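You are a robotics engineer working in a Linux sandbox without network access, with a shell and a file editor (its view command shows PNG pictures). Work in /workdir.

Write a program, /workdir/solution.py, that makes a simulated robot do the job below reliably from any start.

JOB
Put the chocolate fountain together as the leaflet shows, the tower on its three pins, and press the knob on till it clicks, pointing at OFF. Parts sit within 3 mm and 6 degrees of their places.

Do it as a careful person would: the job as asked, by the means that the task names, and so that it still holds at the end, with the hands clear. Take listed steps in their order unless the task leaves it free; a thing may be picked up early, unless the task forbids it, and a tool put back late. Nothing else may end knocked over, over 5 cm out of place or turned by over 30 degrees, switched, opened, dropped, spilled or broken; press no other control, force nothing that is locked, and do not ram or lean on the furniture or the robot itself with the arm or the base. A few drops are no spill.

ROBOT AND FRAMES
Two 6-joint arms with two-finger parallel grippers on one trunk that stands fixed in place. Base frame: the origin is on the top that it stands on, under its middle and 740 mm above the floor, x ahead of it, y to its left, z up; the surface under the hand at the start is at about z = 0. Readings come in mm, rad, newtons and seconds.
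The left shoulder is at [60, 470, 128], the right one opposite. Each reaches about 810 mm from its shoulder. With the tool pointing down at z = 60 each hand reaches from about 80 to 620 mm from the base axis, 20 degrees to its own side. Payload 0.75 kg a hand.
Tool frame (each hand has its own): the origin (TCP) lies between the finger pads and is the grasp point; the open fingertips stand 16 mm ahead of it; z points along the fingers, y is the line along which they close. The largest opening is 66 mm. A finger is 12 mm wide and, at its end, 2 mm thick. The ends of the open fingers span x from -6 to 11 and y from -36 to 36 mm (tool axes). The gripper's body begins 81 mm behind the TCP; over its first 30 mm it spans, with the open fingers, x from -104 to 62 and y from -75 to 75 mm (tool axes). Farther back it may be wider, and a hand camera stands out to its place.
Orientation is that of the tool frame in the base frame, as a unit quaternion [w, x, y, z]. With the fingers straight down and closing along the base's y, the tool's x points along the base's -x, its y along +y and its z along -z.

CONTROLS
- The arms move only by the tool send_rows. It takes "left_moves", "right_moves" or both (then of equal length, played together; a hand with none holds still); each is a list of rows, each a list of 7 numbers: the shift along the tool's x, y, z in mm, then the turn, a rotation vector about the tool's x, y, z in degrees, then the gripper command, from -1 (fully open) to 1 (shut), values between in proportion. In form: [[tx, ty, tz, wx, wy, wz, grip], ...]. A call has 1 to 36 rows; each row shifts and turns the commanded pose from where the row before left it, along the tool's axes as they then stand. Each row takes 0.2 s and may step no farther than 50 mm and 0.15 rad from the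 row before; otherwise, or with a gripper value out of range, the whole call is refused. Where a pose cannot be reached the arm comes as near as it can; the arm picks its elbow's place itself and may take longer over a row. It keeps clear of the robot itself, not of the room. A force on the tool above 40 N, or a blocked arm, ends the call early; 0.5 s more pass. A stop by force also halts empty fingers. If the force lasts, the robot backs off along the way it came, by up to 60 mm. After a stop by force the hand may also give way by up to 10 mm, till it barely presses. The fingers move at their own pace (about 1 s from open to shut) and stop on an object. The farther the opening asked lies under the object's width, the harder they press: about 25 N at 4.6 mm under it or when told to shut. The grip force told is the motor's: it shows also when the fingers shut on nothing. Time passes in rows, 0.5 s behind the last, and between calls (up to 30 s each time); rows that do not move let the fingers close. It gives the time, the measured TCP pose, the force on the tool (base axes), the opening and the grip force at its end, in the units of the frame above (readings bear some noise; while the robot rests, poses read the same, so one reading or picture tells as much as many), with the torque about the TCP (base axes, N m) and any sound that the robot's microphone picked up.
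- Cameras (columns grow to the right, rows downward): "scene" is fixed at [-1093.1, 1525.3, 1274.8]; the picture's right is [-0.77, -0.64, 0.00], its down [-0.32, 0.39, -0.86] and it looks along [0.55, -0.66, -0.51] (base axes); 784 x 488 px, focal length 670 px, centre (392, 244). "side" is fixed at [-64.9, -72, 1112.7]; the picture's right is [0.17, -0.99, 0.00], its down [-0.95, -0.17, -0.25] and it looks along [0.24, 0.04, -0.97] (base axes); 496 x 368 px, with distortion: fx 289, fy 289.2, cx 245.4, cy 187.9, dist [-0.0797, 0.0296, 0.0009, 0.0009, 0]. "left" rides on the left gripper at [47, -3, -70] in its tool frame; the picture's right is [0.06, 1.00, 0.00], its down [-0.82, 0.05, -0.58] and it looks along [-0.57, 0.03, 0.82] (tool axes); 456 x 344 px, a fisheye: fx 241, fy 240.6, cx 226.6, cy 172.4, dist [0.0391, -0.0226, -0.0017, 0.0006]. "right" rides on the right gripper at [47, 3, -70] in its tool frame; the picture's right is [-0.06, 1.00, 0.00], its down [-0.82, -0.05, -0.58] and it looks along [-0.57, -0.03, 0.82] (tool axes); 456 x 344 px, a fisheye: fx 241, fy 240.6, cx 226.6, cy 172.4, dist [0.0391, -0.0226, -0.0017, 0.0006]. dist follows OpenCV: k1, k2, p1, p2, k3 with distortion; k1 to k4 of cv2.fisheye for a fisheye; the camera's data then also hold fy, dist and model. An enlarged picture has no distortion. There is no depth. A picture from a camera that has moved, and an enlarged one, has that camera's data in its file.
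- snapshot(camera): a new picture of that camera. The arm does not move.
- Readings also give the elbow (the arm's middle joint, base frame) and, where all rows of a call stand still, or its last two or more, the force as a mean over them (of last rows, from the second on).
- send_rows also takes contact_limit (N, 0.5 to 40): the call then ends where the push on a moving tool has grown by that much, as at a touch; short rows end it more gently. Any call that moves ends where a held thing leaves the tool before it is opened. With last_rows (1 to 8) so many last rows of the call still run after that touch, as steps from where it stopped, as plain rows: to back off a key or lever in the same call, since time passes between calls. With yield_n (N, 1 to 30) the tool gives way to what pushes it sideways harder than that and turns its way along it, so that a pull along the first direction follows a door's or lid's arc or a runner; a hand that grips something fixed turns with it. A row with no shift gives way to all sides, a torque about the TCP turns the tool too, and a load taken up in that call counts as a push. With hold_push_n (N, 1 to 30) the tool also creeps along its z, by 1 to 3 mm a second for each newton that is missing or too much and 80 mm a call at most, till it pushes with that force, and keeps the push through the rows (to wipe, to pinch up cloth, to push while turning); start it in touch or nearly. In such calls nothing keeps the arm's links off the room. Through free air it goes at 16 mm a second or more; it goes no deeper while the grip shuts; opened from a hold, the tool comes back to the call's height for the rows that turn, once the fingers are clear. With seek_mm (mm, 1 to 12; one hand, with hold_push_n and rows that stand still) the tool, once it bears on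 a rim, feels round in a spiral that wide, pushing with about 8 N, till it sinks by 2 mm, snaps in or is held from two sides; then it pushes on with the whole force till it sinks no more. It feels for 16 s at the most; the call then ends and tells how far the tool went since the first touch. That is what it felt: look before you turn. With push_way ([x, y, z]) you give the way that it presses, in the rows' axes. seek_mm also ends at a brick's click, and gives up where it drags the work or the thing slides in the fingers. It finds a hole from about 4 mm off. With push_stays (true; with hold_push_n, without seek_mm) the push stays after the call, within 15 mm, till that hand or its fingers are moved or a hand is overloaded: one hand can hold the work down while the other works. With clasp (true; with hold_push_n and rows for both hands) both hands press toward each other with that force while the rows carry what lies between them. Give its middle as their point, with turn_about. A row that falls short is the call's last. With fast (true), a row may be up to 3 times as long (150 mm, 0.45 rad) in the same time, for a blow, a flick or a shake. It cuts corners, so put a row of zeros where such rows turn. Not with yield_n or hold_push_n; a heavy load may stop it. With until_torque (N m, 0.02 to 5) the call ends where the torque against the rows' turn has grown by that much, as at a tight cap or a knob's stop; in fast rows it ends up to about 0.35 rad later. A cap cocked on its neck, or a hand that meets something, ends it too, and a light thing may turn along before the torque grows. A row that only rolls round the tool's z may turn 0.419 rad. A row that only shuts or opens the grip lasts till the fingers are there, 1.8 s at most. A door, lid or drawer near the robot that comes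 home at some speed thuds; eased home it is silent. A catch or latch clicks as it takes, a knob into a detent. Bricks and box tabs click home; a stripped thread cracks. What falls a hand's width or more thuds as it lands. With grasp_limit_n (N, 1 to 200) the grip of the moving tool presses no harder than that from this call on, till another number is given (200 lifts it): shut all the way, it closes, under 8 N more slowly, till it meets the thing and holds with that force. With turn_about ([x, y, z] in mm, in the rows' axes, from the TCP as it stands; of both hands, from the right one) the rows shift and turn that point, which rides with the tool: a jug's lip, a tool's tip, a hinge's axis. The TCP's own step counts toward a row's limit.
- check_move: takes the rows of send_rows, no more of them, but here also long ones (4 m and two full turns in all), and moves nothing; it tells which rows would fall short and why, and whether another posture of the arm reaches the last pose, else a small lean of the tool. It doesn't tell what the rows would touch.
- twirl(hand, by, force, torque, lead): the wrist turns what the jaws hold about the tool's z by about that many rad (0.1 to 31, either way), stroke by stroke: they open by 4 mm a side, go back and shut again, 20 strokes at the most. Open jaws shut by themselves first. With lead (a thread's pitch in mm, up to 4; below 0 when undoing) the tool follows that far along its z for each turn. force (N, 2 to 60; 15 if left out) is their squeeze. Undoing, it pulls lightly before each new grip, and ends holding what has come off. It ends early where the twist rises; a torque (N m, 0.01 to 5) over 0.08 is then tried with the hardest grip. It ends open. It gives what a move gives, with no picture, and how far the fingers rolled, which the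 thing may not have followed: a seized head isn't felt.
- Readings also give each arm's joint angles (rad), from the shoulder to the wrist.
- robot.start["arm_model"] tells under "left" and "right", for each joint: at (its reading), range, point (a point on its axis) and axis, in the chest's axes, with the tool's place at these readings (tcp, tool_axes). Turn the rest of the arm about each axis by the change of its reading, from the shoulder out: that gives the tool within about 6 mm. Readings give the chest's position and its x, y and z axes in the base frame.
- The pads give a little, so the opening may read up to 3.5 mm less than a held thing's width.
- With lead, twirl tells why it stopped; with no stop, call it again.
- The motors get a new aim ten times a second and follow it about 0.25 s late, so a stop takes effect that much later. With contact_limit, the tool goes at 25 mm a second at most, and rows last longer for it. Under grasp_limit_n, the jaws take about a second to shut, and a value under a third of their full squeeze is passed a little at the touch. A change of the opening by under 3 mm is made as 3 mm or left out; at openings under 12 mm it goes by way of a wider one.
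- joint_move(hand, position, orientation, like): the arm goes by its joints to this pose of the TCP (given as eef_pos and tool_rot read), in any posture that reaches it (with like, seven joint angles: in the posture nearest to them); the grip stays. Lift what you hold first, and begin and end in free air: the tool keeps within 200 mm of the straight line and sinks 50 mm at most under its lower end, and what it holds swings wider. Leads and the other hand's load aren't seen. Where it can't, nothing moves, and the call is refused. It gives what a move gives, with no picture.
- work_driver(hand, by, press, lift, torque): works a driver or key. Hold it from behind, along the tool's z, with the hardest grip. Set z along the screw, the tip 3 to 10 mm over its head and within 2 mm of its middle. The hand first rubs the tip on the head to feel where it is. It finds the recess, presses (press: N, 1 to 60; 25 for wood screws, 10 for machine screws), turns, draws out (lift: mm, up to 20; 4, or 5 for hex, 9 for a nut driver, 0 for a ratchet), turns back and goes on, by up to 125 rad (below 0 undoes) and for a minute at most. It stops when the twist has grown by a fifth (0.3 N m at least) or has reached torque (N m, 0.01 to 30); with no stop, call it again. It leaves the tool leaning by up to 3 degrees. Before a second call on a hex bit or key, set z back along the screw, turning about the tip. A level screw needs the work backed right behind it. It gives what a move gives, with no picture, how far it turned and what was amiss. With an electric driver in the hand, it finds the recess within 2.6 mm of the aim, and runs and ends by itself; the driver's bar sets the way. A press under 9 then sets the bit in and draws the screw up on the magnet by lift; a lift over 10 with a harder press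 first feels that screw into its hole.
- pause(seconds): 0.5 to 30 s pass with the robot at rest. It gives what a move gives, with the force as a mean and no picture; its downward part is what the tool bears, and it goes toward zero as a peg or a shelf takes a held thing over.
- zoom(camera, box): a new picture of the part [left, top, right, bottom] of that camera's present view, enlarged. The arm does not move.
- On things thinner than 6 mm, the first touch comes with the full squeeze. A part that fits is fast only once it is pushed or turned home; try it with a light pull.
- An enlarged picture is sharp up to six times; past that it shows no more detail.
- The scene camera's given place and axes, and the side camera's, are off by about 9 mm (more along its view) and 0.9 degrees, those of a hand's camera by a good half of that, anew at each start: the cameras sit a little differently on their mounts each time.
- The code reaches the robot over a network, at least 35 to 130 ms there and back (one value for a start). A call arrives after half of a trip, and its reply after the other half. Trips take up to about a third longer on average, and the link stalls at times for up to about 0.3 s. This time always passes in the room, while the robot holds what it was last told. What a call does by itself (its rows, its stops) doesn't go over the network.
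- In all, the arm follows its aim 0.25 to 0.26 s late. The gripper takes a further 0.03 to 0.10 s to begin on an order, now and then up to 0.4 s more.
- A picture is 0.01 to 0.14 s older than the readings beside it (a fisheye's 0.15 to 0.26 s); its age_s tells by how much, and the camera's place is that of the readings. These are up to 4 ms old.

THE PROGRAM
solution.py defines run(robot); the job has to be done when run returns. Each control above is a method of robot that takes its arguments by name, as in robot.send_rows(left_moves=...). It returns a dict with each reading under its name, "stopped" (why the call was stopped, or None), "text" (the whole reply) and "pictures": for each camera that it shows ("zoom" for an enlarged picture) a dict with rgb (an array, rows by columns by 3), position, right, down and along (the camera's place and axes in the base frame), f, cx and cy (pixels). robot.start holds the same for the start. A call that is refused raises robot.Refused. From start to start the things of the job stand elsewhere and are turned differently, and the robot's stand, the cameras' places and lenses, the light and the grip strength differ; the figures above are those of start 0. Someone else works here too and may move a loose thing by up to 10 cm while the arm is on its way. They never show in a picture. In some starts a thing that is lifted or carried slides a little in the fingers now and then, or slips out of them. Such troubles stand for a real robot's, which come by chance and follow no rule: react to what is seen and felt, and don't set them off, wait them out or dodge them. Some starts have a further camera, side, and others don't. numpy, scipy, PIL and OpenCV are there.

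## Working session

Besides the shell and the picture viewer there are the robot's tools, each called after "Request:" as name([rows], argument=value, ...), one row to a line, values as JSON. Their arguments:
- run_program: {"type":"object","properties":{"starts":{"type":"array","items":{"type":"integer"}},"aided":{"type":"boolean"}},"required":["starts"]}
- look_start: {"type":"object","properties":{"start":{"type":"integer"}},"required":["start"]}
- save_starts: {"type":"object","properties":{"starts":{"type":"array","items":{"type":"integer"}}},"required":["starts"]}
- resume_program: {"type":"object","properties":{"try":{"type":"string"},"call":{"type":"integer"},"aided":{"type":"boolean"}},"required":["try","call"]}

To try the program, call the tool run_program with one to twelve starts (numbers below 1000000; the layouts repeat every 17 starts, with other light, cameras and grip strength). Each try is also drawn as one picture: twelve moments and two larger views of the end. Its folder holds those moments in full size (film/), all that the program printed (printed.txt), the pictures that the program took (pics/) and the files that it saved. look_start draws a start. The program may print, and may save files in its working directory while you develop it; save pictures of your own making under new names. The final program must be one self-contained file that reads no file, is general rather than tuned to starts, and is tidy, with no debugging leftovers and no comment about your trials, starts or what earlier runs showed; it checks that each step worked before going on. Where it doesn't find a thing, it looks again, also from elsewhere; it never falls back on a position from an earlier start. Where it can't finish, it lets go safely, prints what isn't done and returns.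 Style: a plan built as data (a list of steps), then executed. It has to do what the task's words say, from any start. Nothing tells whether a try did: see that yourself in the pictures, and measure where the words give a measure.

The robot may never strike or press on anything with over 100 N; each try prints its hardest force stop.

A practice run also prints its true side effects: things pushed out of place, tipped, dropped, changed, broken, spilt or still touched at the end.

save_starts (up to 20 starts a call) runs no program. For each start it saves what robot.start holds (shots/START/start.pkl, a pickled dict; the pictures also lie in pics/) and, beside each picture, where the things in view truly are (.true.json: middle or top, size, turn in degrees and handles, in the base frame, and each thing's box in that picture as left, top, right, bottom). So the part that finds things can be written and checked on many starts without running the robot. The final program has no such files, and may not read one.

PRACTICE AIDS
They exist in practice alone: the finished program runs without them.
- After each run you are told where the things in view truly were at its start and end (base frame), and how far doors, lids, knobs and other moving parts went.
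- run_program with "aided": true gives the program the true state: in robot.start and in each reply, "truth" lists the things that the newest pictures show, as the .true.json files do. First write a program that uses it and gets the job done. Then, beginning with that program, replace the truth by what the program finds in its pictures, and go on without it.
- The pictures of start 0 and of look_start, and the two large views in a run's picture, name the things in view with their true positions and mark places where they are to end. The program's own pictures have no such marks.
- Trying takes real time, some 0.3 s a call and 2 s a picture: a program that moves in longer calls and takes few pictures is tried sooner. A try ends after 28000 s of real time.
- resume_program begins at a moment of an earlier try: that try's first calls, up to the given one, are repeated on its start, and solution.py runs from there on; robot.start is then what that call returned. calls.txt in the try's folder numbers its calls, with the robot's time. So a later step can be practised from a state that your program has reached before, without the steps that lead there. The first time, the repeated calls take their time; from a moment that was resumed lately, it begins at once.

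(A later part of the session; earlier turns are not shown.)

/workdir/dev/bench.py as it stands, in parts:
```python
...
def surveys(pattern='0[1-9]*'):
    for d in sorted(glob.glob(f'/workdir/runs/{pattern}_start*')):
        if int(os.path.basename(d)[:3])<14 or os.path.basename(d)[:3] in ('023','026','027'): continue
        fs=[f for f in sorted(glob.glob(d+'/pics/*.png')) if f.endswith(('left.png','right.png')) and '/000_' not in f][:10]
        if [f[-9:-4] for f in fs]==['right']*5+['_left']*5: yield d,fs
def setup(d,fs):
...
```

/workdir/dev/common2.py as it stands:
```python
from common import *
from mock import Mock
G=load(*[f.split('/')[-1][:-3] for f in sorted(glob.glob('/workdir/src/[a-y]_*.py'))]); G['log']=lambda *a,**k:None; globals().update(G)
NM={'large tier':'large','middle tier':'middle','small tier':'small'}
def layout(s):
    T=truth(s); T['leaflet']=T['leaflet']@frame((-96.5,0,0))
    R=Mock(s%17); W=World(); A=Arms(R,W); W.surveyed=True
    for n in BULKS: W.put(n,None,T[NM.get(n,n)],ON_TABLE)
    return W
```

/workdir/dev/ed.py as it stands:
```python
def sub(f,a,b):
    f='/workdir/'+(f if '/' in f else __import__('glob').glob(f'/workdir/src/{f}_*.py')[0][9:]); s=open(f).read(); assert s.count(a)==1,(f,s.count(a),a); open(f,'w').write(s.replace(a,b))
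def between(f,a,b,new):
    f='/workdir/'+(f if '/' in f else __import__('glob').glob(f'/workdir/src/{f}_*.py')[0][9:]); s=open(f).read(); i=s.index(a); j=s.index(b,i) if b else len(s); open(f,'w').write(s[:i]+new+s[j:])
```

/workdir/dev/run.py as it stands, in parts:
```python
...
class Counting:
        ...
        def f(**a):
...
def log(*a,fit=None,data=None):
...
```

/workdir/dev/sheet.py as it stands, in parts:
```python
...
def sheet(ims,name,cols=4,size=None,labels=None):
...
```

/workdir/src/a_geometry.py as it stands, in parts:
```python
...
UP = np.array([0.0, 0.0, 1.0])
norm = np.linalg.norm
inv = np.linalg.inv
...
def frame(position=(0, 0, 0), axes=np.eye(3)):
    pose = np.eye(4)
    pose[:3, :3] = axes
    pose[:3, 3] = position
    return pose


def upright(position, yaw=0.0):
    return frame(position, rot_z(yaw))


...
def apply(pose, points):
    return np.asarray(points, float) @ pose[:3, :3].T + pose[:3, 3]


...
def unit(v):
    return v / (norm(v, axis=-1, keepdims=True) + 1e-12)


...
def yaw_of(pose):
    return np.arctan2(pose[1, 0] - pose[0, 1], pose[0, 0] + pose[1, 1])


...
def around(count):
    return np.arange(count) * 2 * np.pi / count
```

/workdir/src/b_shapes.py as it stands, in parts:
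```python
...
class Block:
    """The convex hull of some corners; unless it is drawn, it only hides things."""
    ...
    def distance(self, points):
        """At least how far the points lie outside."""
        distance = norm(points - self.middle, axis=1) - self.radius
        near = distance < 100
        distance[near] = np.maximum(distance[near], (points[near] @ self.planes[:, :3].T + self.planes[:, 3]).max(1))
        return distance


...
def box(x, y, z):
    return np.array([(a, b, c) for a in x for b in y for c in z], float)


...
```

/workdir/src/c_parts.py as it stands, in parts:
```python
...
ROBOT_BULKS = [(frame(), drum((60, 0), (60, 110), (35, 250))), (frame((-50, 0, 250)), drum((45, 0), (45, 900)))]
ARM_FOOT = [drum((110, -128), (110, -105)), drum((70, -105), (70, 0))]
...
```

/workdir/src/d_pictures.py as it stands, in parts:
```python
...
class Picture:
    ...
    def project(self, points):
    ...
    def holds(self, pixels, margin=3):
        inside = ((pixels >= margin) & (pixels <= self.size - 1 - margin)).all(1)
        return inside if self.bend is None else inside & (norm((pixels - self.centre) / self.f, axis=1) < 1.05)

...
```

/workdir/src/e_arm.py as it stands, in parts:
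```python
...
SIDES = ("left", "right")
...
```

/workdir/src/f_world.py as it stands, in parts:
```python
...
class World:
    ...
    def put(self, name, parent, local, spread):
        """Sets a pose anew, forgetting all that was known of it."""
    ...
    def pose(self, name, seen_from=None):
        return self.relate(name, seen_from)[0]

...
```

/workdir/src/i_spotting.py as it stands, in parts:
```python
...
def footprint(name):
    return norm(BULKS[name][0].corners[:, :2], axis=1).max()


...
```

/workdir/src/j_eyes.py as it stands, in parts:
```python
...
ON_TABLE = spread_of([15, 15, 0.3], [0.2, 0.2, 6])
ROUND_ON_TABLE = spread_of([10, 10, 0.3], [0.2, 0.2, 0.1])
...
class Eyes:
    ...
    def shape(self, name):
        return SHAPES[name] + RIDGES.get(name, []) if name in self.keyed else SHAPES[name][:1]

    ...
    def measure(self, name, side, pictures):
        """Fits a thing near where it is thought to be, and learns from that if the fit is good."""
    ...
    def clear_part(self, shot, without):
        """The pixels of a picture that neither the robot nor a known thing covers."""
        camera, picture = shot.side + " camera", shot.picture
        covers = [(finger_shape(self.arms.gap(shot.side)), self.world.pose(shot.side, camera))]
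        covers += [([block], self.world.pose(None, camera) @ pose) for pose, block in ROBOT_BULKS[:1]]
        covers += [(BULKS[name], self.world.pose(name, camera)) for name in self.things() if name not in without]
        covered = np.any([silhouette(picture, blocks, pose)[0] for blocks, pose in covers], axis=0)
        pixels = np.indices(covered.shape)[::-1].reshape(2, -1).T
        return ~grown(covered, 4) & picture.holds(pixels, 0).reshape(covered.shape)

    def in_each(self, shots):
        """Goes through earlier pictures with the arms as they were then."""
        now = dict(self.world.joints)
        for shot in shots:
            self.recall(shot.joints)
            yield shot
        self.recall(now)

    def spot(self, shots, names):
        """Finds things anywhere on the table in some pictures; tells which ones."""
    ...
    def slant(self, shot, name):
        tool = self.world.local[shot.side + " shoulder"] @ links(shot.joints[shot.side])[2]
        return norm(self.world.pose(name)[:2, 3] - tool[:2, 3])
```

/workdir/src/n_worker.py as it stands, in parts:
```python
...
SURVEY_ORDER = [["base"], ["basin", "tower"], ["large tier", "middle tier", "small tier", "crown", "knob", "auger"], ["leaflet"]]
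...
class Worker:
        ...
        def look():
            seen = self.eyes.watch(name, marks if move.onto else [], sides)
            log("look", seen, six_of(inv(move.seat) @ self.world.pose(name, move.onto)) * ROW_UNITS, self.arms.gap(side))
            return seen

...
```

```bash
cd /workdir; cp -r src old/src_029; cat > dev/spot2.py <<'E'
CELL = 6.0
CELLS = np.mgrid[-100:800:CELL, -750:750:CELL, 0:1].transpose(1, 2, 3, 0)[:, :, 0]

# How a standing part looks from afar: its colour, its radii at some heights, and how sharp its outline is.
Look = namedtuple("Look", "colour rings blur")
LOOKS = {
    "base": Look("red", [(72, 10), (72, 20), (62, 57)], 6),
    "basin": Look("pale", [(54, 0), (86, 34)], 5),
    "auger": Look("pale", [(9, z) for z in range(22, 170, 18)], 8),
    "tower": Look("brown", [(21, z) for z in range(20, 170, 24)], 9),
    "large tier": Look("pale", [(62, 0), (25, 38)], 5),
    "middle tier": Look("pale", [(50, 0), (22, 34)], 5),
    "small tier": Look("pale", [(39, 0), (19, 30)], 5),
    "crown": Look("brown", [(19, 0), (29, 28)], 5),
    "knob": Look("pale", [(15, 0), (15, 17)], 5),
}


def ramp(values, low, high):
    return np.clip((values - low) / (high - low), 0, 1).astype(np.float32)


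def colours(rgb):
    """How much of each colour the pixels have, judged against the table's wood, which takes out light and cast."""
    logs = np.log(cv2.GaussianBlur(rgb.astype(np.float32), (0, 0), 1.0) + 8)
    red, yellow, light = logs[..., 0] - logs[..., 1], logs[..., 1] - logs[..., 2], logs[..., 0]
    woody = (red > 0.12) & (red < 0.6) & (yellow > 0.4) & (light > 4)
    wood = [np.median(a[woody]) for a in (red, yellow, light)] if woody.sum() > 500 else [0.33, 0.7, 5.0]
    red, yellow, light = red / wood[0], yellow / wood[1], light - wood[2]
    return {"pale": ramp((red + 2 * yellow) / 3, 0.9, 0.1) * ramp(light, -1.2, -0.7),
            "red": ramp(red, 1.6, 3) * ramp(light, -1.0, -0.5),
            "brown": ramp(light, -0.25, -0.9) * ramp(red, 0.3, 0.9) * ramp(yellow - red, 0.3, -0.1),
            "wood": ramp(yellow, 0.3, 0.6) * ramp(light, -1.3, -0.9) * ramp(red - yellow, 1, 0.5)}


class View:
    def __init__(self, picture, camera, clear):
        self.picture, self.camera, self.colours = picture, camera, colours(picture.rgb)
        self.colours["clear"] = clear.astype(np.float32)

    def read(self, points, *images):
        pixels = self.picture.project(apply(inv(self.camera), points.reshape(-1, 3))).clip(0, self.picture.size - 1)
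        u, v = pixels.round().astype(int).T
        return [image[v, u].reshape(points.shape[:-1]) for image in images]

    def outline_scores(self, look):
        """For each cell, how well a part standing there would fit, and how much of it the picture would show."""
        colour, clear = self.colours[look.colour], self.colours["clear"]
        radii, heights = np.transpose(look.rings)
        near, shown = self.read(CELLS + heights.mean() * UP, cv2.dilate(colour, np.ones((25, 25))), clear)
        tried = (near > 0.3) & (shown > 0)
        places = CELLS[tried]
        sights = places + heights.mean() * UP - self.camera[:3, 3]
        across = unit(np.cross(sights, UP))[:, None]
        turns = around(16)[:, None]
        normals = np.cos(turns) * across + np.sin(turns) * np.cross(across, unit(sights)[:, None])
        outward = unit(normals * [1, 1, 0])
        rims = outward[:, :, None] * radii[:, None] + np.outer(heights, UP)
        reach = (rims * normals[:, :, None]).sum(-1)
        cell, turn, ring = np.nonzero(reach > reach.max(-1, keepdims=True) - 0.5)
        edge, step = places[cell] + rims[cell, turn, ring], look.blur * normals[cell, turn]
        weight = np.where(turn % 8 == 0, 1.0, min(1, 3 * radii.max() / heights.max()) ** 2)
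        (inner, inner_clear), (outer, outer_clear) = (self.read(edge + way * step, colour, clear) for way in (-1, 1))
        seen = weight * inner_clear * outer_clear
        scores = np.zeros_like(shown)
        scores[tried] = np.bincount(cell, seen * np.clip((inner - outer) / 0.4, -1, 1), len(places)) / (np.bincount(cell, seen, len(places)) + 1e-6)
        shown[tried] = (np.bincount(cell, seen, len(places)) / np.bincount(cell, weight, len(places))) ** 2
        return scores, shown * np.minimum(1, 450 / norm(CELLS - self.camera[:3, 3], axis=-1)) ** 2


def agreed_scores(views, name, slack):
    total, weight = 0, 0.3
    disc = cv2.getStructuringElement(cv2.MORPH_ELLIPSE, (2 * round(slack / CELL) + 1,) * 2)
    for view in views:
        scores, shown = view.outline_scores(LOOKS[name])
        total = total + 0.9 * cv2.dilate(scores * shown, disc) + 0.1 * cv2.GaussianBlur(scores * shown, (0, 0), slack / CELL / 2)
        weight = weight + cv2.dilate(shown, disc)
    return total / weight
E
cat > dev/b2.py <<'E'
from bench import *
exec(open('spot2.py').read(),G); globals().update(G)
import os
seen=set()
for d,fs in surveys():
    s=int(d.split('start')[1])
    if s in seen or (len(sys.argv)>1 and str(s) not in sys.argv): continue
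    seen.add(s); W,E,shots,T=setup(d,fs); t=time.time(); out=[]; ims=[]
    for names in SURVEY_ORDER[:3]:
        V=[View(sh.picture,W.pose(sh.side+' camera'),E.clear_part(sh,names)) for sh in E.in_each(shots)]
        for n in names:
            S=agreed_scores(V,n,24 if n=='base' else 12)
            dist=lambda m: norm(CELLS[...,:2]-T[m][:2,3],axis=-1)
            true=np.where(dist(n)<35,S,-1); k=np.unravel_index(true.argmax(),S.shape)
            free=np.all([dist(m)>max(35,0.85*(footprint(m)+footprint(n))) for m in LOOKS],axis=0); f=np.where(free,S,-1); kf=np.unravel_index(f.argmax(),S.shape)
            other=max(S[dist(m)<60].max() for m in LOOKS if m!=n and LOOKS[m].colour==LOOKS[n].colour or m=='auger' and n=='base')
            out.append(f"{n[:3]} {true.max()*100:.0f}/{f.max()*100:.0f}/{other*100:.0f} d{dist(n)[k]:.0f}")
            ims.append(cv2.applyColorMap((S.clip(0,1)*255).astype(np.uint8),cv2.COLORMAP_JET)[::-1,::-1,::-1].repeat(2,0).repeat(2,1))
            W.put(n,None,upright(CELLS[k],yaw_of(T[n])+0.05 if n=='base' else 0)@frame((0,0,12*(n=='auger'))),ON_TABLE if n=='base' else ROUND_ON_TABLE)
        for sh in E.in_each(sorted(shots,key=lambda sh:min(E.slant(sh,n) for n in names))):
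            for n in names:
                if n!='auger': E.measure(n,sh.side,[sh.picture])
    print(s,s%17,round(time.time()-t,1),' '.join(out),flush=True)
    if len(sys.argv)>1: sheet(ims,'a',3)
E
cd dev; grep -n "def unit" -A3 ../src/a_geometry.py; grep -n "def around" -A3 ../src/a_geometry.py; timeout 570 python b2.py 309 310 311
```

```text
85:def unit(v):
86-    return v / (norm(v, axis=-1, keepdims=True) + 1e-12)
87-
88-
109:def around(count):
110-    return np.arange(count) * 2 * np.pi / count
309 3 9.5 bas 25/16/6 d4 bas 52/29/24 d7 tow 51/20/31 d16 lar 70/29/36 d5 mid 85/36/45 d2 sma 61/36/54 d16 cro 39/21/1 d5 kno 34/55/68 d17 aug 83/45/46 d6
310 4 8.6 bas 33/20/5 d6 bas 60/32/24 d6 tow 59/35/24 d12 lar 85/26/43 d11 mid 81/32/48 d8 sma 80/34/51 d3 cro 55/32/0 d9 kno 84/53/72 d5 aug 73/49/54 d6
311 5 10.1 bas 33/25/2 d24 bas 54/23/31 d6 tow 55/35/38 d4 lar 61/21/39 d13 mid 85/25/39 d11 sma 81/30/50 d3 cro 67/24/1 d2 kno 53/46/65 d6 aug 84/53/54 d4
```

View /workdir/v/a.png

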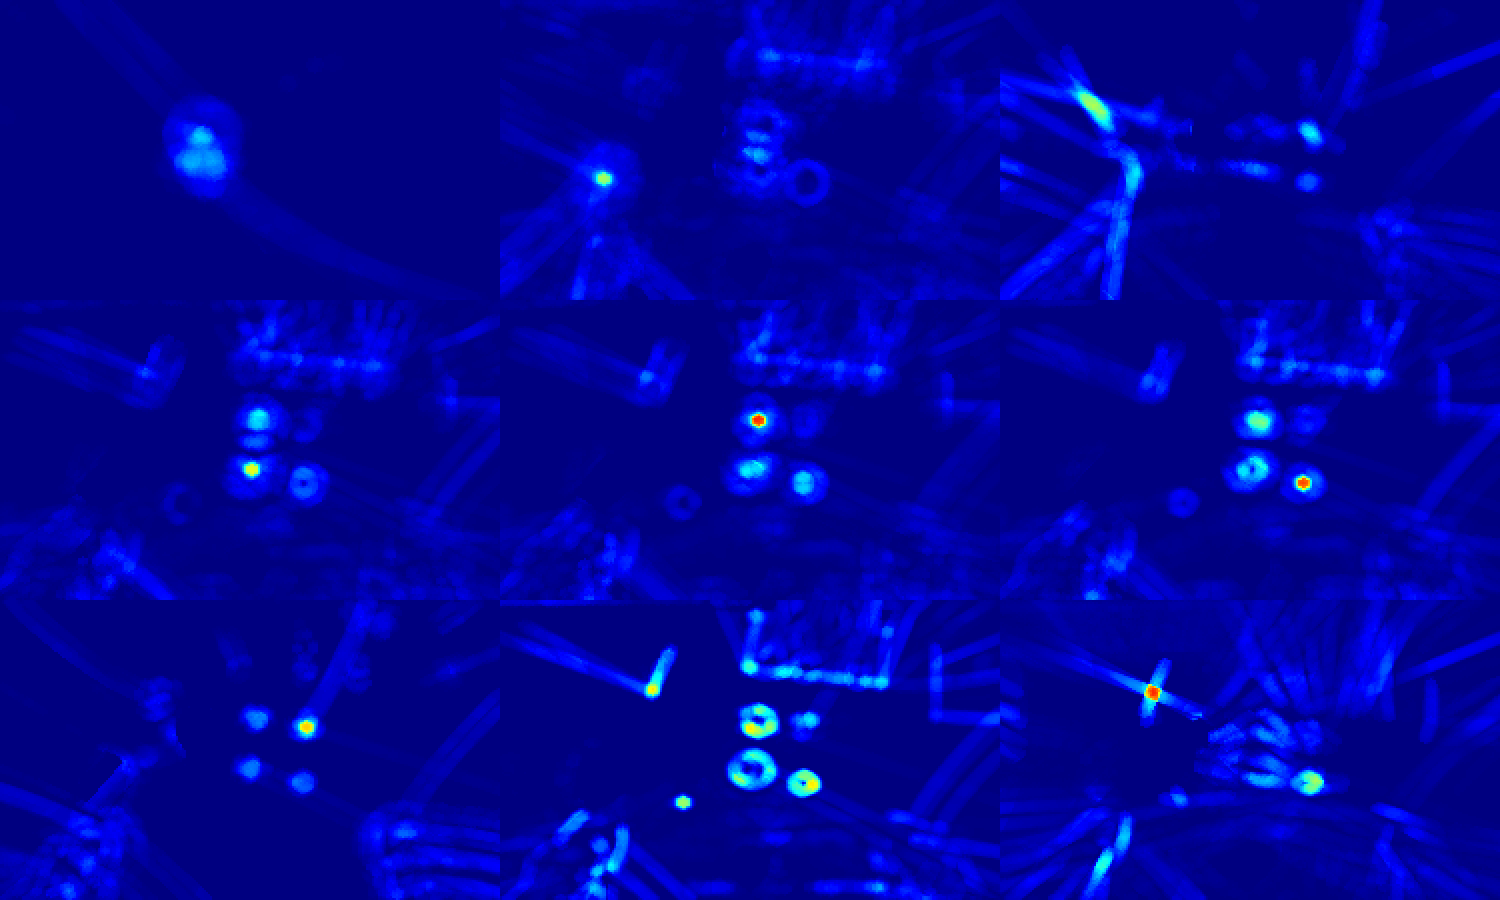

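```bash
cd /workdir/dev; python - <<'E'
s=open('spot2.py').read()
a=s.index('    def outline_scores'); b=s.index('def agreed_scores')
s=s[:a]+'''    def outline_scores(self, look):
        """For each cell, how well a part standing there would fit, and how much of it the picture would show."""
        colour, clear = self.colours[look.colour], self.colours["clear"]
        middles = CELLS + np.mean(look.rings, axis=0)[1] * UP
        near, shown = self.read(middles, cv2.dilate(colour, np.ones((25, 25))), clear)
        tried, scores = (near > 0.3) & (shown > 0), np.zeros_like(shown)
        edges, normals = outline(look, unit(middles[tried] - self.camera[:3, 3]))
        (inner, inner_clear), (outer, outer_clear) = (self.read(CELLS[tried][:, None] + edges + way * look.blur * normals, colour, clear) for way in (-1, 1))
        seen = inner_clear * outer_clear
        contrast = np.where(seen, np.clip((inner - outer) / SAT, -1, 1), 1)
        contrast = (1-MIX) * contrast + MIX * np.minimum(contrast, contrast[::-1])
        scores[tried] = (seen * contrast).sum((0, 2)) / (seen.sum((0, 2)) + 1e-6)
        shown[tried] = seen.mean((0, 2)) ** 2
        return scores, shown * np.minimum(1, 450 / norm(middles - self.camera[:3, 3], axis=-1)) ** 2

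SAT=0.4; MIX=0.7
def outline(look, sights):
    """Points of a part's outline with their normals, by side (each has its opposite), line of sight and number."""
    radii, heights = np.transpose(look.rings)
    sides = np.arange(len(radii))[1:-1]
    turns = np.concatenate([around(16)[:8], 0 * sides])[:, None]
    across = unit(np.cross(sights, UP))[:, None]
    normals = np.cos(turns) * across + np.sin(turns) * np.cross(across, sights[:, None])
    normals = np.array([normals, -normals])
    ring = (norm(normals[..., :2], axis=-1, keepdims=True) * radii + normals[..., 2:] * heights).argmax(-1)
    ring[..., 8:] = sides
    return unit(normals * [1, 1, 0]) * radii[ring, None] + heights[ring, None] * UP, normals


'''+s[b:]
s=s.replace('[(72, 10), (72, 20), (62, 57)]','[(72, 14), (62, 57)]').replace('[(21, z) for z in range(20, 170, 24)], 9','[(40, 2), *((27 - z / 15, z) for z in range(46, 170, 15))], 7')
s=s.replace('"red": ramp(red, 1.6, 3) * ramp(light, -1.0, -0.5)','"red": filled(ramp(red, 1.6, 3) * ramp(light, -1.0, -0.5))')
s=s.replace('def colours(','''def filled(colour):
    return cv2.morphologyEx(colour, cv2.MORPH_CLOSE, cv2.getStructuringElement(cv2.MORPH_ELLIPSE, (81, 81)))


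def colours(''')
open('spot2.py','w').write(s)
s=open('b2.py').read()
s=s.replace("for names in SURVEY_ORDER[:3]:","for names in [['base'],['basin','tower'],['leaflet'],['large tier','middle tier','small tier','crown','auger'],['knob']]:\n        if names==['leaflet']: E.spot(shots,names); out.append(f\"leaf d{norm((W.pose('leaflet')-T['leaflet'])[:2,3]):.0f}\"); continue")
s=s.replace("for m in LOOKS],axis=0);","for m in LOOKS]+[Block(box((0,300),(-210,210),(-9,9))).distance(apply(inv(T['leaflet']),CELLS.reshape(-1,3))).reshape(S.shape)>10]*('leaflet' in W.slot),axis=0);")
open('b2.py','w').write(s)
E
timeout 570 python b2.py
```

```text
204 0 9.0 bas 29/14/6 d18 bas 55/14/16 d6 tow 60/17/16 d11 leaf d7 lar 66/14/21 d6 mid 80/17/24 d6 sma 72/22/29 d5 cro 44/21/8 d9 aug 77/32/43 d6 kno 68/24/11 d2
206 2 9.9 bas 36/11/1 d19 bas 45/17/25 d9 tow 56/22/14 d9 leaf d4 lar 65/11/25 d9 mid 75/15/21 d4 sma 76/16/34 d6 cro 51/23/2 d6 aug 80/49/32 d2 kno 55/44/1 d7
212 8 10.1 bas 26/11/5 d23 bas 66/16/17 d4 tow 61/16/17 d0 leaf d2 lar 77/16/19 d5 mid 71/24/27 d5 sma 29/32/32 d9 cro 36/15/3 d3 aug 78/38/38 d4 kno 24/43/7 d6
205 1 10.8 bas 37/27/2 d29 bas 46/14/23 d4 tow 62/18/16 d6 leaf d4 lar 60/17/19 d2 mid 86/19/24 d9 sma 63/14/31 d4 cro 56/23/4 d6 aug 84/32/25 d11 kno 24/39/7 d12
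208 4 10.1 bas 41/8/2 d6 bas 40/18/19 d6 tow 54/14/12 d10 leaf d7 lar 85/13/24 d3 mid 84/16/22 d2 sma 73/16/26 d3 cro 45/16/0 d14 aug 70/47/51 d5 kno 82/29/2 d11
209 5 10.9 bas 32/17/3 d22 bas 41/14/22 d6 tow 63/20/15 d9 leaf d2 lar 61/23/17 d3 mid 85/16/20 d11 sma 74/22/26 d4 cro 60/20/0 d8 aug 80/38/40 d8 kno 43/30/10 d3
210 6 11.3 bas 39/14/1 d35 bas 33/20/17 d10 tow 57/16/19 d14 leaf d10 lar 81/16/37 d7 mid 78/22/23 d19 sma 74/15/27 d2 cro 50/16/0 d8 aug 78/39/40 d3 kno 44/25/2 d6
211 7 11.2 bas 32/8/3 d18 bas 48/16/15 d9 tow 79/18/16 d17 leaf d15 lar 67/19/22 d18 mid 73/18/24 d12 sma 65/17/27 d14 cro 45/20/2 d11 aug 75/43/34 d9 kno 44/33/3 d9
213 9 9.5 bas 34/13/2 d35 bas 51/16/19 d5 tow 81/19/12 d4 leaf d2 lar 65/11/23 d8 mid 81/15/27 d1 sma 65/16/29 d3 cro 48/26/0 d12 aug 85/35/47 d9 kno 42/33/4 d7
214 10 10.1 bas 34/9/3 d7 bas 48/19/21 d7 tow 62/15/31 d7 leaf d6 lar 65/12/20 d10 mid 82/13/30 d10 sma 60/16/31 d2 cro 66/24/11 d5 aug 67/45/35 d4 kno 62/35/5 d3
215 11 10.3 bas 32/13/0 d30 bas 43/18/19 d9 tow 60/17/12 d13 leaf d7 lar 80/10/27 d9 mid 86/12/27 d7 sma 74/11/30 d5 cro 55/16/1 d16 aug 69/39/44 d18 kno 49/27/5 d5
222 1 8.7 bas 34/11/2 d29 bas 45/17/26 d4 tow 69/17/20 d16 leaf d2 lar 64/16/17 d13 mid 82/15/27 d9 sma 62/13/33 d12 cro 63/22/2 d1 aug 86/30/25 d8 kno 25/30/7 d13
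224 3 8.5 bas 28/6/1 d22 bas 44/21/24 d3 tow 60/12/12 d6 leaf d4 lar 73/12/20 d5 mid 81/19/29 d8 sma 53/20/30 d10 cro 31/10/1 d7 aug 88/38/39 d2 kno 30/34/22 d10
233 12 8.6 bas 32/9/3 d0 bas 47/17/16 d6 tow 77/21/24 d17 leaf d12 lar 56/10/22 d9 mid 66/13/30 d12 sma 62/17/31 d5 cro 69/23/0 d5 aug 72/37/38 d21 kno 51/28/9 d6
234 13 8.6 bas 26/7/3 d8 bas 45/17/16 d4 tow 61/17/12 d11 leaf d7 lar 46/10/25 d8 mid 61/10/28 d22 sma 72/17/34 d9 cro 42/19/3 d17 aug 74/49/51 d12 kno 81/31/2 d5
235 14 8.4 bas 29/11/1 d12 bas 41/19/14 d9 tow 72/36/13 d1 leaf d4 lar 54/13/22 d9 mid 67/14/21 d6 sma 78/17/36 d6 cro 43/13/8 d9 aug 76/32/36 d13 kno 83/28/3 d1
236 15 8.9 bas 31/12/1 d22 bas 43/21/23 d11 tow 69/22/25 d4 leaf d2 lar 78/14/18 d8 mid 70/25/26 d3 sma 75/12/33 d3 cro 77/11/0 d1 aug 77/42/45 d17 kno 79/31/5 d0
237 16 8.5 bas 36/9/6 d18 bas 44/17/17 d6 tow 78/21/11 d8 leaf d4 lar 74/11/37 d7 mid 82/11/28 d15 sma 76/12/29 d4 cro 53/20/1 d3 aug 83/43/51 d6 kno 38/24/5 d9
241 3 8.2 bas 26/9/2 d12 bas 44/17/27 d3 tow 65/14/13 d6 leaf d7 lar 67/12/21 d5 mid 83/16/25 d2 sma 56/16/34 d16 cro 30/17/1 d8 aug 82/40/40 d2 kno 28/31/19 d10
300 11 8.2 bas 41/13/1 d25 bas 43/18/17 d9 tow 54/15/12 d11 leaf d10 lar 69/10/28 d3 mid 84/16/24 d6 sma 78/15/27 d1 cro 59/13/1 d17 aug 69/44/47 d7 kno 57/40/3 d5
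301 12 8.5 bas 31/7/2 d25 bas 42/17/16 d10 tow 79/20/18 d17 leaf d12 lar 62/14/26 d9 mid 72/14/24 d13 sma 72/17/31 d7 cro 54/12/0 d5 aug 72/39/37 d20 kno 61/34/21 d2
302 13 8.8 bas 38/9/3 d17 bas 40/16/21 d4 tow 55/18/10 d17 leaf d7 lar 56/12/31 d4 mid 70/15/28 d15 sma 74/26/36 d9 cro 48/28/1 d14 aug 74/45/47 d11 kno 63/23/6 d4
303 14 8.6 bas 30/9/1 d25 bas 44/21/15 d6 tow 71/32/12 d1 leaf d5 lar 38/11/20 d3 mid 63/14/18 d13 sma 73/16/29 d3 cro 35/15/15 d2 aug 80/34/34 d10 kno 81/31/5 d7
304 15 8.4 bas 27/16/1 d25 bas 41/25/23 d6 tow 69/20/23 d8 leaf d5 lar 76/12/21 d9 mid 63/24/26 d4 sma 67/18/31 d3 cro 76/15/0 d7 aug 63/42/46 d15 kno 79/27/3 d8
305 16 8.3 bas 40/12/5 d6 bas 40/16/15 d8 tow 80/22/11 d13 leaf d4 lar 68/13/34 d7 mid 84/13/22 d9 sma 81/16/30 d2 cro 62/27/1 d11 aug 83/33/49 d6 kno 27/29/6 d1
306 0 8.9 bas 26/10/7 d9 bas 66/15/15 d6 tow 61/17/13 d11 leaf d7 lar 77/10/21 d4 mid 87/21/25 d4 sma 76/25/25 d1 cro 45/15/2 d6 aug 77/47/40 d11 kno 51/45/12 d2
307 1 8.9 bas 31/18/2 d26 bas 46/14/24 d9 tow 68/21/17 d17 leaf d2 lar 63/9/17 d4 mid 83/11/28 d9 sma 54/11/34 d4 cro 67/26/1 d1 aug 81/24/24 d16 kno 28/29/9 d13
308 2 8.2 bas 32/12/1 d19 bas 44/15/23 d4 tow 59/17/14 d13 leaf d8 lar 70/9/28 d1 mid 78/15/22 d9 sma 79/18/33 d10 cro 48/18/1 d6 aug 78/30/25 d4 kno 41/35/1 d4
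309 3 8.5 bas 23/11/1 d12 bas 41/16/21 d7 tow 60/13/13 d6 leaf d4 lar 63/12/26 d5 mid 83/17/25 d2 sma 50/16/30 d16 cro 31/11/1 d8 aug 81/38/38 d2 kno 30/33/20 d17
310 4 8.6 bas 39/7/3 d12 bas 47/18/19 d6 tow 62/18/13 d23 leaf d13 lar 85/12/24 d6 mid 80/14/26 d8 sma 73/18/29 d3 cro 47/21/0 d14 aug 66/45/46 d5 kno 83/32/2 d14
311 5 8.3 bas 31/18/1 d18 bas 42/17/21 d6 tow 65/15/17 d4 leaf d4 lar 56/13/16 d13 mid 84/9/21 d11 sma 79/11/30 d3 cro 55/14/1 d2 aug 82/42/44 d8 kno 51/30/3 d6
```

```bash
cd /workdir/dev; python - <<'E'
s=open('b2.py').read()
s=s.replace("            ims.append(","""            if n in os.environ.get('P','').split(','):
                per=[v.outline_scores(LOOKS[n]) for v in V]
                for kk,c in ((k,'T'),(kf,'F')):
                    near=norm(CELLS-CELLS[kk],axis=-1)<13
                    print(' ',n,c,CELLS[kk][:2],' '.join(f"{a[near].max():.2f}x{b[near].max():.2f}" for a,b in per))
                    for v,(a,b) in zip(V,per):
                        u=v.picture.project(apply(inv(v.camera),CELLS[kk]+10*UP))[0]
                        im=cv2.getRectSubPix(v.picture.rgb,(60,60),tuple(map(float,u.clip(-100,600)))); crops.append(cv2.resize(im*(b[near].max()>0),None,fx=3,fy=3,interpolation=cv2.INTER_CUBIC))
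            ims.append(""").replace("seen=set()","seen=set(); crops=[]").replace("    if len(sys.argv)>1: sheet(ims,'a',3)","if crops: sheet(crops,'a',8)")
open('b2.py','w').write(s)
E
P=knob timeout 570 python b2.py 212 205 224 305
```

```text
  knob T [104. 150.] 0.00x0.00 0.00x0.00 0.40x0.36 0.00x0.00 0.00x1.00 0.00x0.84 0.00x1.00 1.00x0.99
  knob F [ 98. 384.] 0.00x0.00 0.00x0.00 0.23x0.23 0.00x0.00 0.00x0.00 0.00x0.00 0.52x1.00 0.58x1.00
212 8 8.7 bas 26/11/5 d23 bas 66/16/17 d4 tow 61/16/17 d0 leaf d2 lar 77/16/19 d5 mid 71/24/27 d5 sma 29/32/32 d9 cro 36/15/3 d3 aug 78/38/38 d4 kno 24/43/7 d6
  knob T [ 56. 168.] 0.00x0.00 0.00x0.00 -0.02x0.34 0.00x0.00 0.00x0.99 0.00x0.00 0.00x1.00 1.00x0.92
  knob F [ 98. 558.] 0.05x0.08 0.00x0.00 0.11x0.17 0.00x0.00 0.00x0.00 0.00x0.00 0.46x0.98 0.60x0.97
205 1 8.7 bas 37/27/2 d29 bas 46/14/23 d4 tow 62/18/16 d6 leaf d4 lar 60/17/19 d2 mid 86/19/24 d9 sma 63/14/31 d4 cro 56/23/4 d6 aug 84/32/25 d11 kno 24/39/7 d12
  knob T [ 38. 216.] 0.48x0.52 0.00x0.00 0.12x0.32 0.00x0.00 0.00x0.97 0.00x0.78 0.00x0.00 1.00x0.98
  knob F [ 98. 384.] 0.00x0.00 0.00x0.00 0.00x0.00 0.00x0.00 0.00x0.00 0.00x0.97 0.66x1.00 0.63x1.00
224 3 8.6 bas 28/6/1 d22 bas 44/21/24 d3 tow 60/12/12 d6 leaf d4 lar 73/12/20 d5 mid 81/19/29 d8 sma 53/20/30 d10 cro 31/10/1 d7 aug 88/38/39 d2 kno 30/34/22 d10
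  knob T [116. 192.] 0.00x0.00 0.00x0.00 0.23x0.33 0.00x0.00 0.21x1.00 0.00x0.87 0.00x1.00 1.00x1.00
  knob F [-10. 450.] 0.00x0.00 0.00x0.00 0.09x0.19 0.00x0.00 0.00x0.75 0.00x0.00 0.69x0.97 0.39x0.95
305 16 8.9 bas 40/12/5 d6 bas 40/16/15 d8 tow 80/22/11 d13 leaf d4 lar 68/13/34 d7 mid 84/13/22 d9 sma 81/16/30 d2 cro 62/27/1 d11 aug 83/33/49 d6 kno 27/29/6 d1
```

View /workdir/v/a.png

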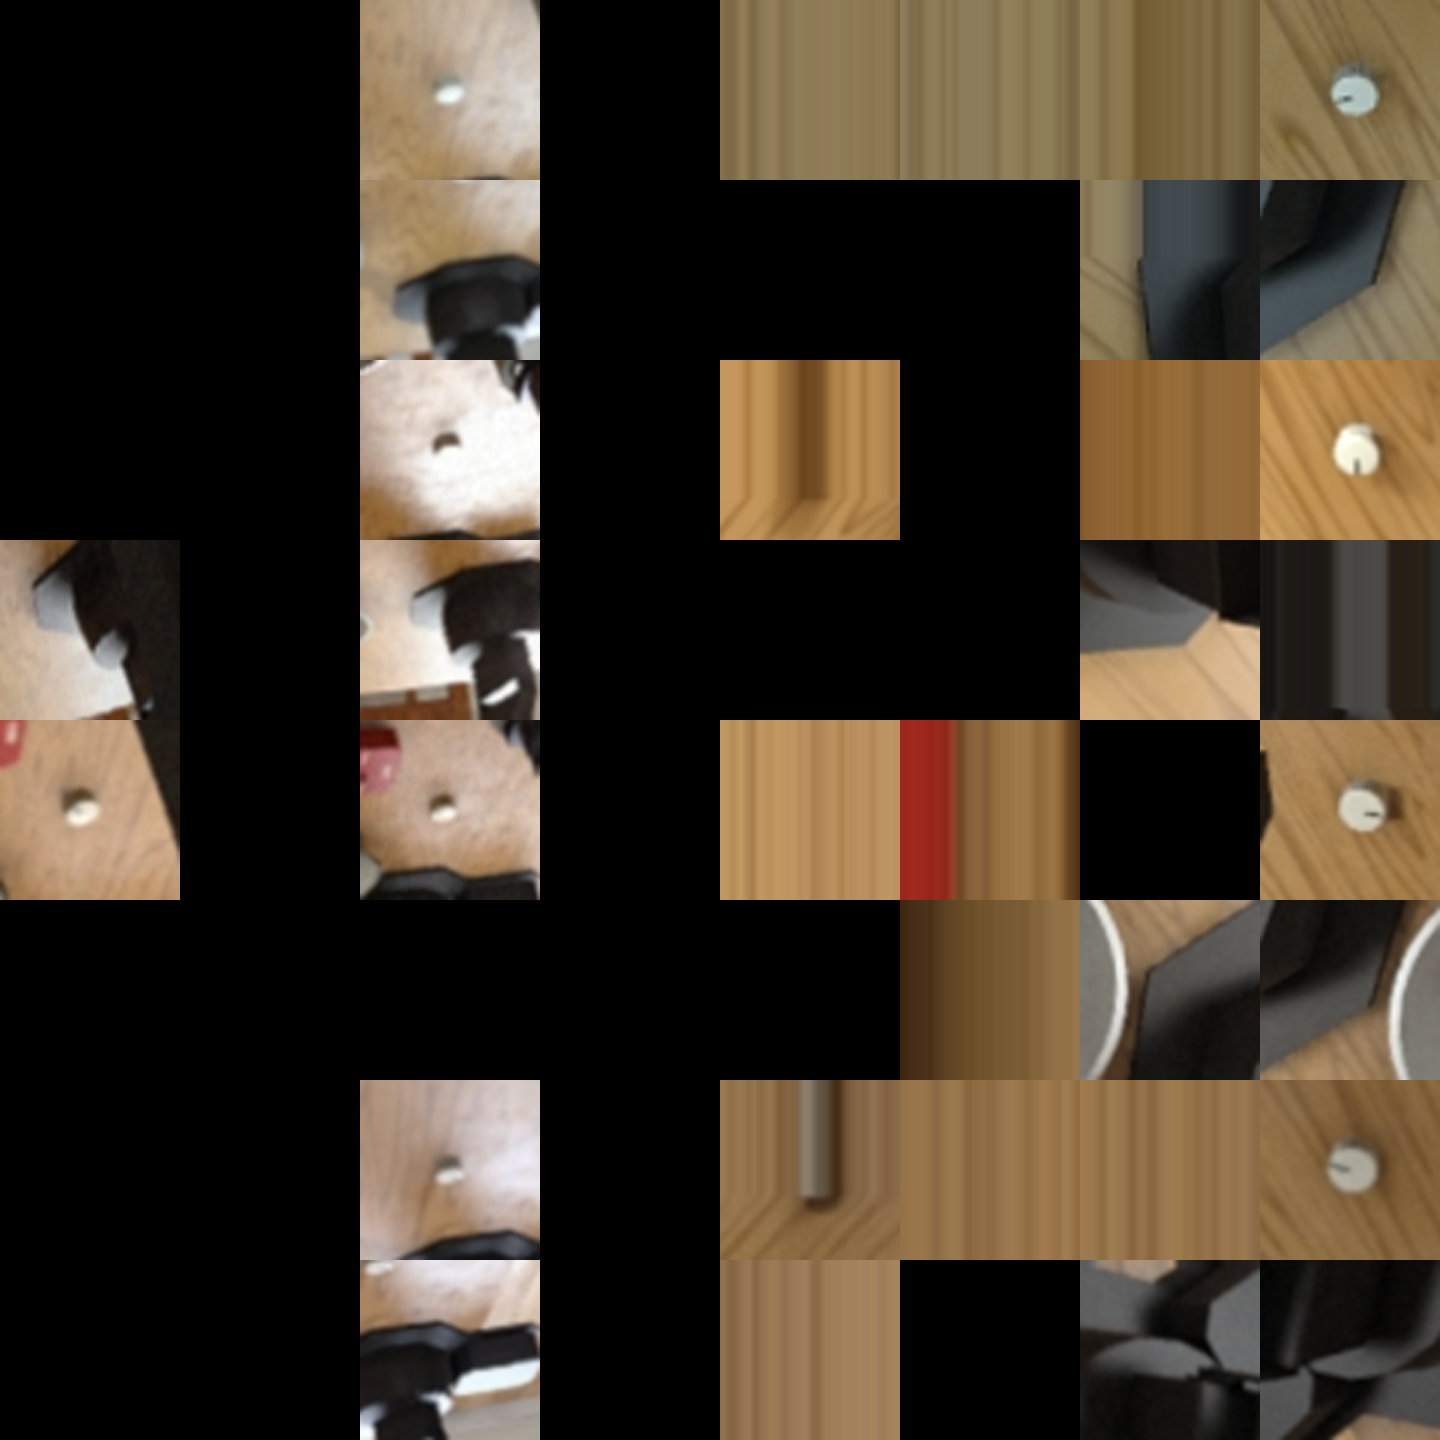

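```bash
cd /workdir/dev; python - <<'E'
from ed import *
sub('j','''        covers += [([block], self.world.pose(None, camera) @ pose) for pose, block in ROBOT_BULKS[:1]]
''','''        covers += [([block], self.world.pose(None, camera) @ pose) for pose, block in ROBOT_BULKS[:1]]
        covers += [(ARM_FOOT, self.world.pose(side + " shoulder", camera)) for side in SIDES]
''')
sub('j','picture.holds(pixels, 0)','picture.holds(pixels, 1)')
E
grep -n "corners\[:, 2\] > 1" ../src/i_spotting.py; timeout 570 python b2.py | cut -c1-200
```

```text
34:        if (corners[:, 2] > 1).any():
204 0 7.3 bas 29/15/6 d18 bas 76/20/16 d8 tow 77/25/36 d11 leaf d7 lar 66/12/23 d6 mid 81/11/24 d6 sma 84/15/29 d1 cro 72/21/13 d12 aug 81/34/47 d6 kno 78/24/16 d10
206 2 7.5 bas 38/10/0 d17 bas 69/20/25 d9 tow 76/17/23 d13 leaf d10 lar 77/18/26 d9 mid 75/18/25 d4 sma 77/20/37 d10 cro 70/22/3 d6 aug 80/35/35 d2 kno 71/19/2 d12
212 8 7.1 bas 26/12/5 d23 bas 81/21/17 d8 tow 74/23/28 d17 leaf d8 lar 79/14/28 d5 mid 86/19/34 d5 sma 70/16/24 d11 cro 62/16/1 d3 aug 88/36/47 d4 kno 64/21/6 d4
205 1 7.5 bas 37/15/1 d29 bas 71/17/23 d13 tow 73/18/20 d11 leaf d7 lar 62/12/17 d13 mid 84/17/24 d9 sma 69/19/37 d4 cro 65/19/2 d12 aug 82/33/33 d16 kno 55/23/7 d7
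208 4 7.4 bas 43/7/2 d12 bas 66/23/18 d6 tow 54/16/16 d10 leaf d7 lar 85/18/25 d3 mid 83/21/23 d5 sma 83/23/26 d3 cro 60/17/0 d14 aug 70/54/56 d5 kno 82/26/2 d11
209 5 7.3 bas 33/16/0 d22 bas 65/18/23 d14 tow 80/26/16 d9 leaf d2 lar 73/17/17 d9 mid 86/18/24 d6 sma 83/22/26 d4 cro 59/16/0 d8 aug 81/42/44 d4 kno 70/28/10 d9
210 6 7.3 bas 41/14/1 d25 bas 63/20/16 d10 tow 74/21/23 d16 leaf d6 lar 86/15/37 d7 mid 80/25/25 d14 sma 83/21/29 d2 cro 63/18/0 d8 aug 81/45/48 d3 kno 71/25/3 d6
211 7 7.6 bas 34/8/2 d18 bas 72/17/17 d12 tow 87/18/24 d9 leaf d15 lar 78/27/21 d18 mid 86/19/28 d14 sma 82/18/30 d9 cro 65/19/3 d11 aug 74/36/44 d9 kno 73/22/4 d4
213 9 9.0 bas 35/14/0 d35 bas 72/26/19 d11 tow 81/19/19 d4 leaf d2 lar 65/20/24 d8 mid 80/20/28 d1 sma 78/20/29 d3 cro 66/22/0 d12 aug 87/44/52 d9 kno 77/28/4 d11
214 10 9.0 bas 37/6/3 d7 bas 76/19/22 d2 tow 82/19/37 d8 leaf d1 lar 65/12/20 d10 mid 86/15/31 d10 sma 72/14/31 d2 cro 76/24/5 d10 aug 82/34/60 d9 kno 79/24/6 d10
215 11 9.1 bas 33/14/0 d30 bas 79/16/19 d14 tow 83/20/15 d21 leaf d7 lar 80/16/27 d9 mid 86/18/27 d7 sma 84/22/31 d5 cro 66/22/2 d16 aug 80/42/48 d7 kno 81/28/5 d8
222 1 8.5 bas 36/13/1 d29 bas 72/18/26 d4 tow 83/18/24 d4 leaf d4 lar 64/13/18 d13 mid 83/17/27 d9 sma 69/22/33 d14 cro 73/22/2 d12 aug 86/33/33 d8 kno 56/29/8 d13
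224 3 8.5 bas 31/9/1 d22 bas 61/19/24 d12 tow 84/19/35 d6 leaf d4 lar 72/14/26 d5 mid 85/18/27 d2 sma 69/16/34 d12 cro 55/19/2 d11 aug 90/43/45 d2 kno 55/18/18 d10
233 12 8.5 bas 33/9/0 d6 bas 76/24/17 d6 tow 78/21/31 d17 leaf d12 lar 65/14/18 d9 mid 81/12/34 d12 sma 67/18/36 d10 cro 82/17/0 d5 aug 72/37/50 d21 kno 77/25/8 d7
234 13 9.8 bas 27/7/3 d8 bas 72/19/17 d8 tow 75/20/17 d16 leaf d7 lar 53/11/32 d5 mid 69/18/30 d3 sma 75/21/41 d10 cro 63/26/2 d17 aug 75/53/57 d12 kno 81/24/2 d10
235 14 9.7 bas 30/11/1 d12 bas 69/23/22 d13 tow 76/36/19 d14 leaf d4 lar 71/13/20 d4 mid 82/17/27 d6 sma 80/20/32 d6 cro 63/22/10 d9 aug 83/35/43 d13 kno 83/23/3 d9
236 15 9.9 bas 32/11/1 d22 bas 71/21/23 d11 tow 69/23/29 d4 leaf d2 lar 78/11/18 d8 mid 70/11/26 d3 sma 86/17/33 d3 cro 77/15/0 d1 aug 80/46/47 d9 kno 82/24/5 d0
237 16 9.0 bas 36/10/4 d18 bas 72/20/18 d6 tow 78/21/15 d8 leaf d4 lar 75/13/37 d7 mid 81/17/28 d15 sma 79/19/29 d4 cro 58/20/1 d9 aug 83/49/58 d6 kno 62/27/4 d12
241 3 9.4 bas 27/7/2 d12 bas 68/20/27 d18 tow 85/24/29 d6 leaf d4 lar 64/11/24 d10 mid 85/18/26 d2 sma 66/17/33 d10 cro 57/18/4 d17 aug 87/47/47 d2 kno 49/18/19 d10
300 11 9.9 bas 42/13/1 d25 bas 75/22/21 d4 tow 78/20/12 d11 leaf d10 lar 83/17/28 d3 mid 84/20/27 d6 sma 86/17/28 d1 cro 64/15/1 d17 aug 81/39/54 d7 kno 73/26/4 d6
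301 12 10.1 bas 31/8/0 d22 bas 73/22/15 d12 tow 79/20/26 d17 leaf d12 lar 72/20/27 d3 mid 85/16/29 d16 sma 79/15/36 d13 cro 72/16/0 d5 aug 71/37/45 d21 kno 74/25/19 d13
302 13 10.3 bas 40/8/4 d17 bas 66/20/22 d10 tow 64/19/14 d20 leaf d7 lar 58/16/37 d4 mid 74/19/31 d16 sma 79/18/37 d10 cro 62/27/3 d14 aug 73/49/60 d20 kno 77/28/7 d4
303 14 9.9 bas 32/10/1 d25 bas 72/25/19 d6 tow 77/32/21 d9 leaf d5 lar 55/14/19 d8 mid 76/21/27 d12 sma 76/21/33 d3 cro 60/19/16 d2 aug 88/36/41 d5 kno 83/28/5 d9
304 15 9.5 bas 28/14/0 d25 bas 66/22/23 d11 tow 69/20/28 d8 leaf d5 lar 75/10/21 d9 mid 63/12/26 d4 sma 83/16/32 d3 cro 82/19/0 d1 aug 63/48/50 d12 kno 79/26/3 d6
305 16 9.8 bas 41/12/4 d6 bas 71/18/17 d13 tow 80/21/13 d13 leaf d4 lar 83/16/33 d7 mid 83/17/27 d15 sma 89/20/30 d2 cro 61/14/1 d11 aug 83/39/52 d6 kno 63/30/7 d1
306 0 10.2 bas 28/11/7 d9 bas 79/21/17 d13 tow 82/19/32 d3 leaf d7 lar 79/12/22 d8 mid 88/12/25 d4 sma 85/13/26 d1 cro 72/15/2 d13 aug 81/34/47 d11 kno 77/25/5 d13
307 1 10.0 bas 31/13/2 d23 bas 76/17/25 d4 tow 82/20/22 d4 leaf d2 lar 63/11/17 d4 mid 82/18/28 d9 sma 63/19/35 d12 cro 74/24/3 d12 aug 84/38/38 d8 kno 56/29/10 d13
308 2 10.3 bas 32/10/0 d19 bas 68/18/23 d4 tow 79/17/20 d13 leaf d8 lar 83/16/28 d1 mid 78/20/26 d9 sma 79/16/33 d10 cro 66/20/3 d8 aug 78/30/34 d4 kno 68/17/1 d7
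309 3 10.7 bas 24/8/2 d12 bas 62/18/21 d12 tow 82/29/33 d3 leaf d4 lar 63/14/29 d5 mid 86/17/26 d4 sma 59/16/31 d10 cro 58/17/2 d11 aug 87/42/42 d10 kno 53/21/23 d15
310 4 9.8 bas 41/7/2 d12 bas 74/21/19 d12 tow 62/22/17 d23 leaf d13 lar 84/22/25 d6 mid 80/22/25 d14 sma 82/19/30 d8 cro 63/24/0 d14 aug 66/51/52 d5 kno 83/25/2 d14
311 5 9.4 bas 32/17/0 d18 bas 64/21/23 d16 tow 82/20/21 d4 leaf d4 lar 73/13/16 d13 mid 84/17/23 d6 sma 87/21/28 d3 cro 64/17/1 d2 aug 83/49/50 d9 kno 81/23/3 d6
```

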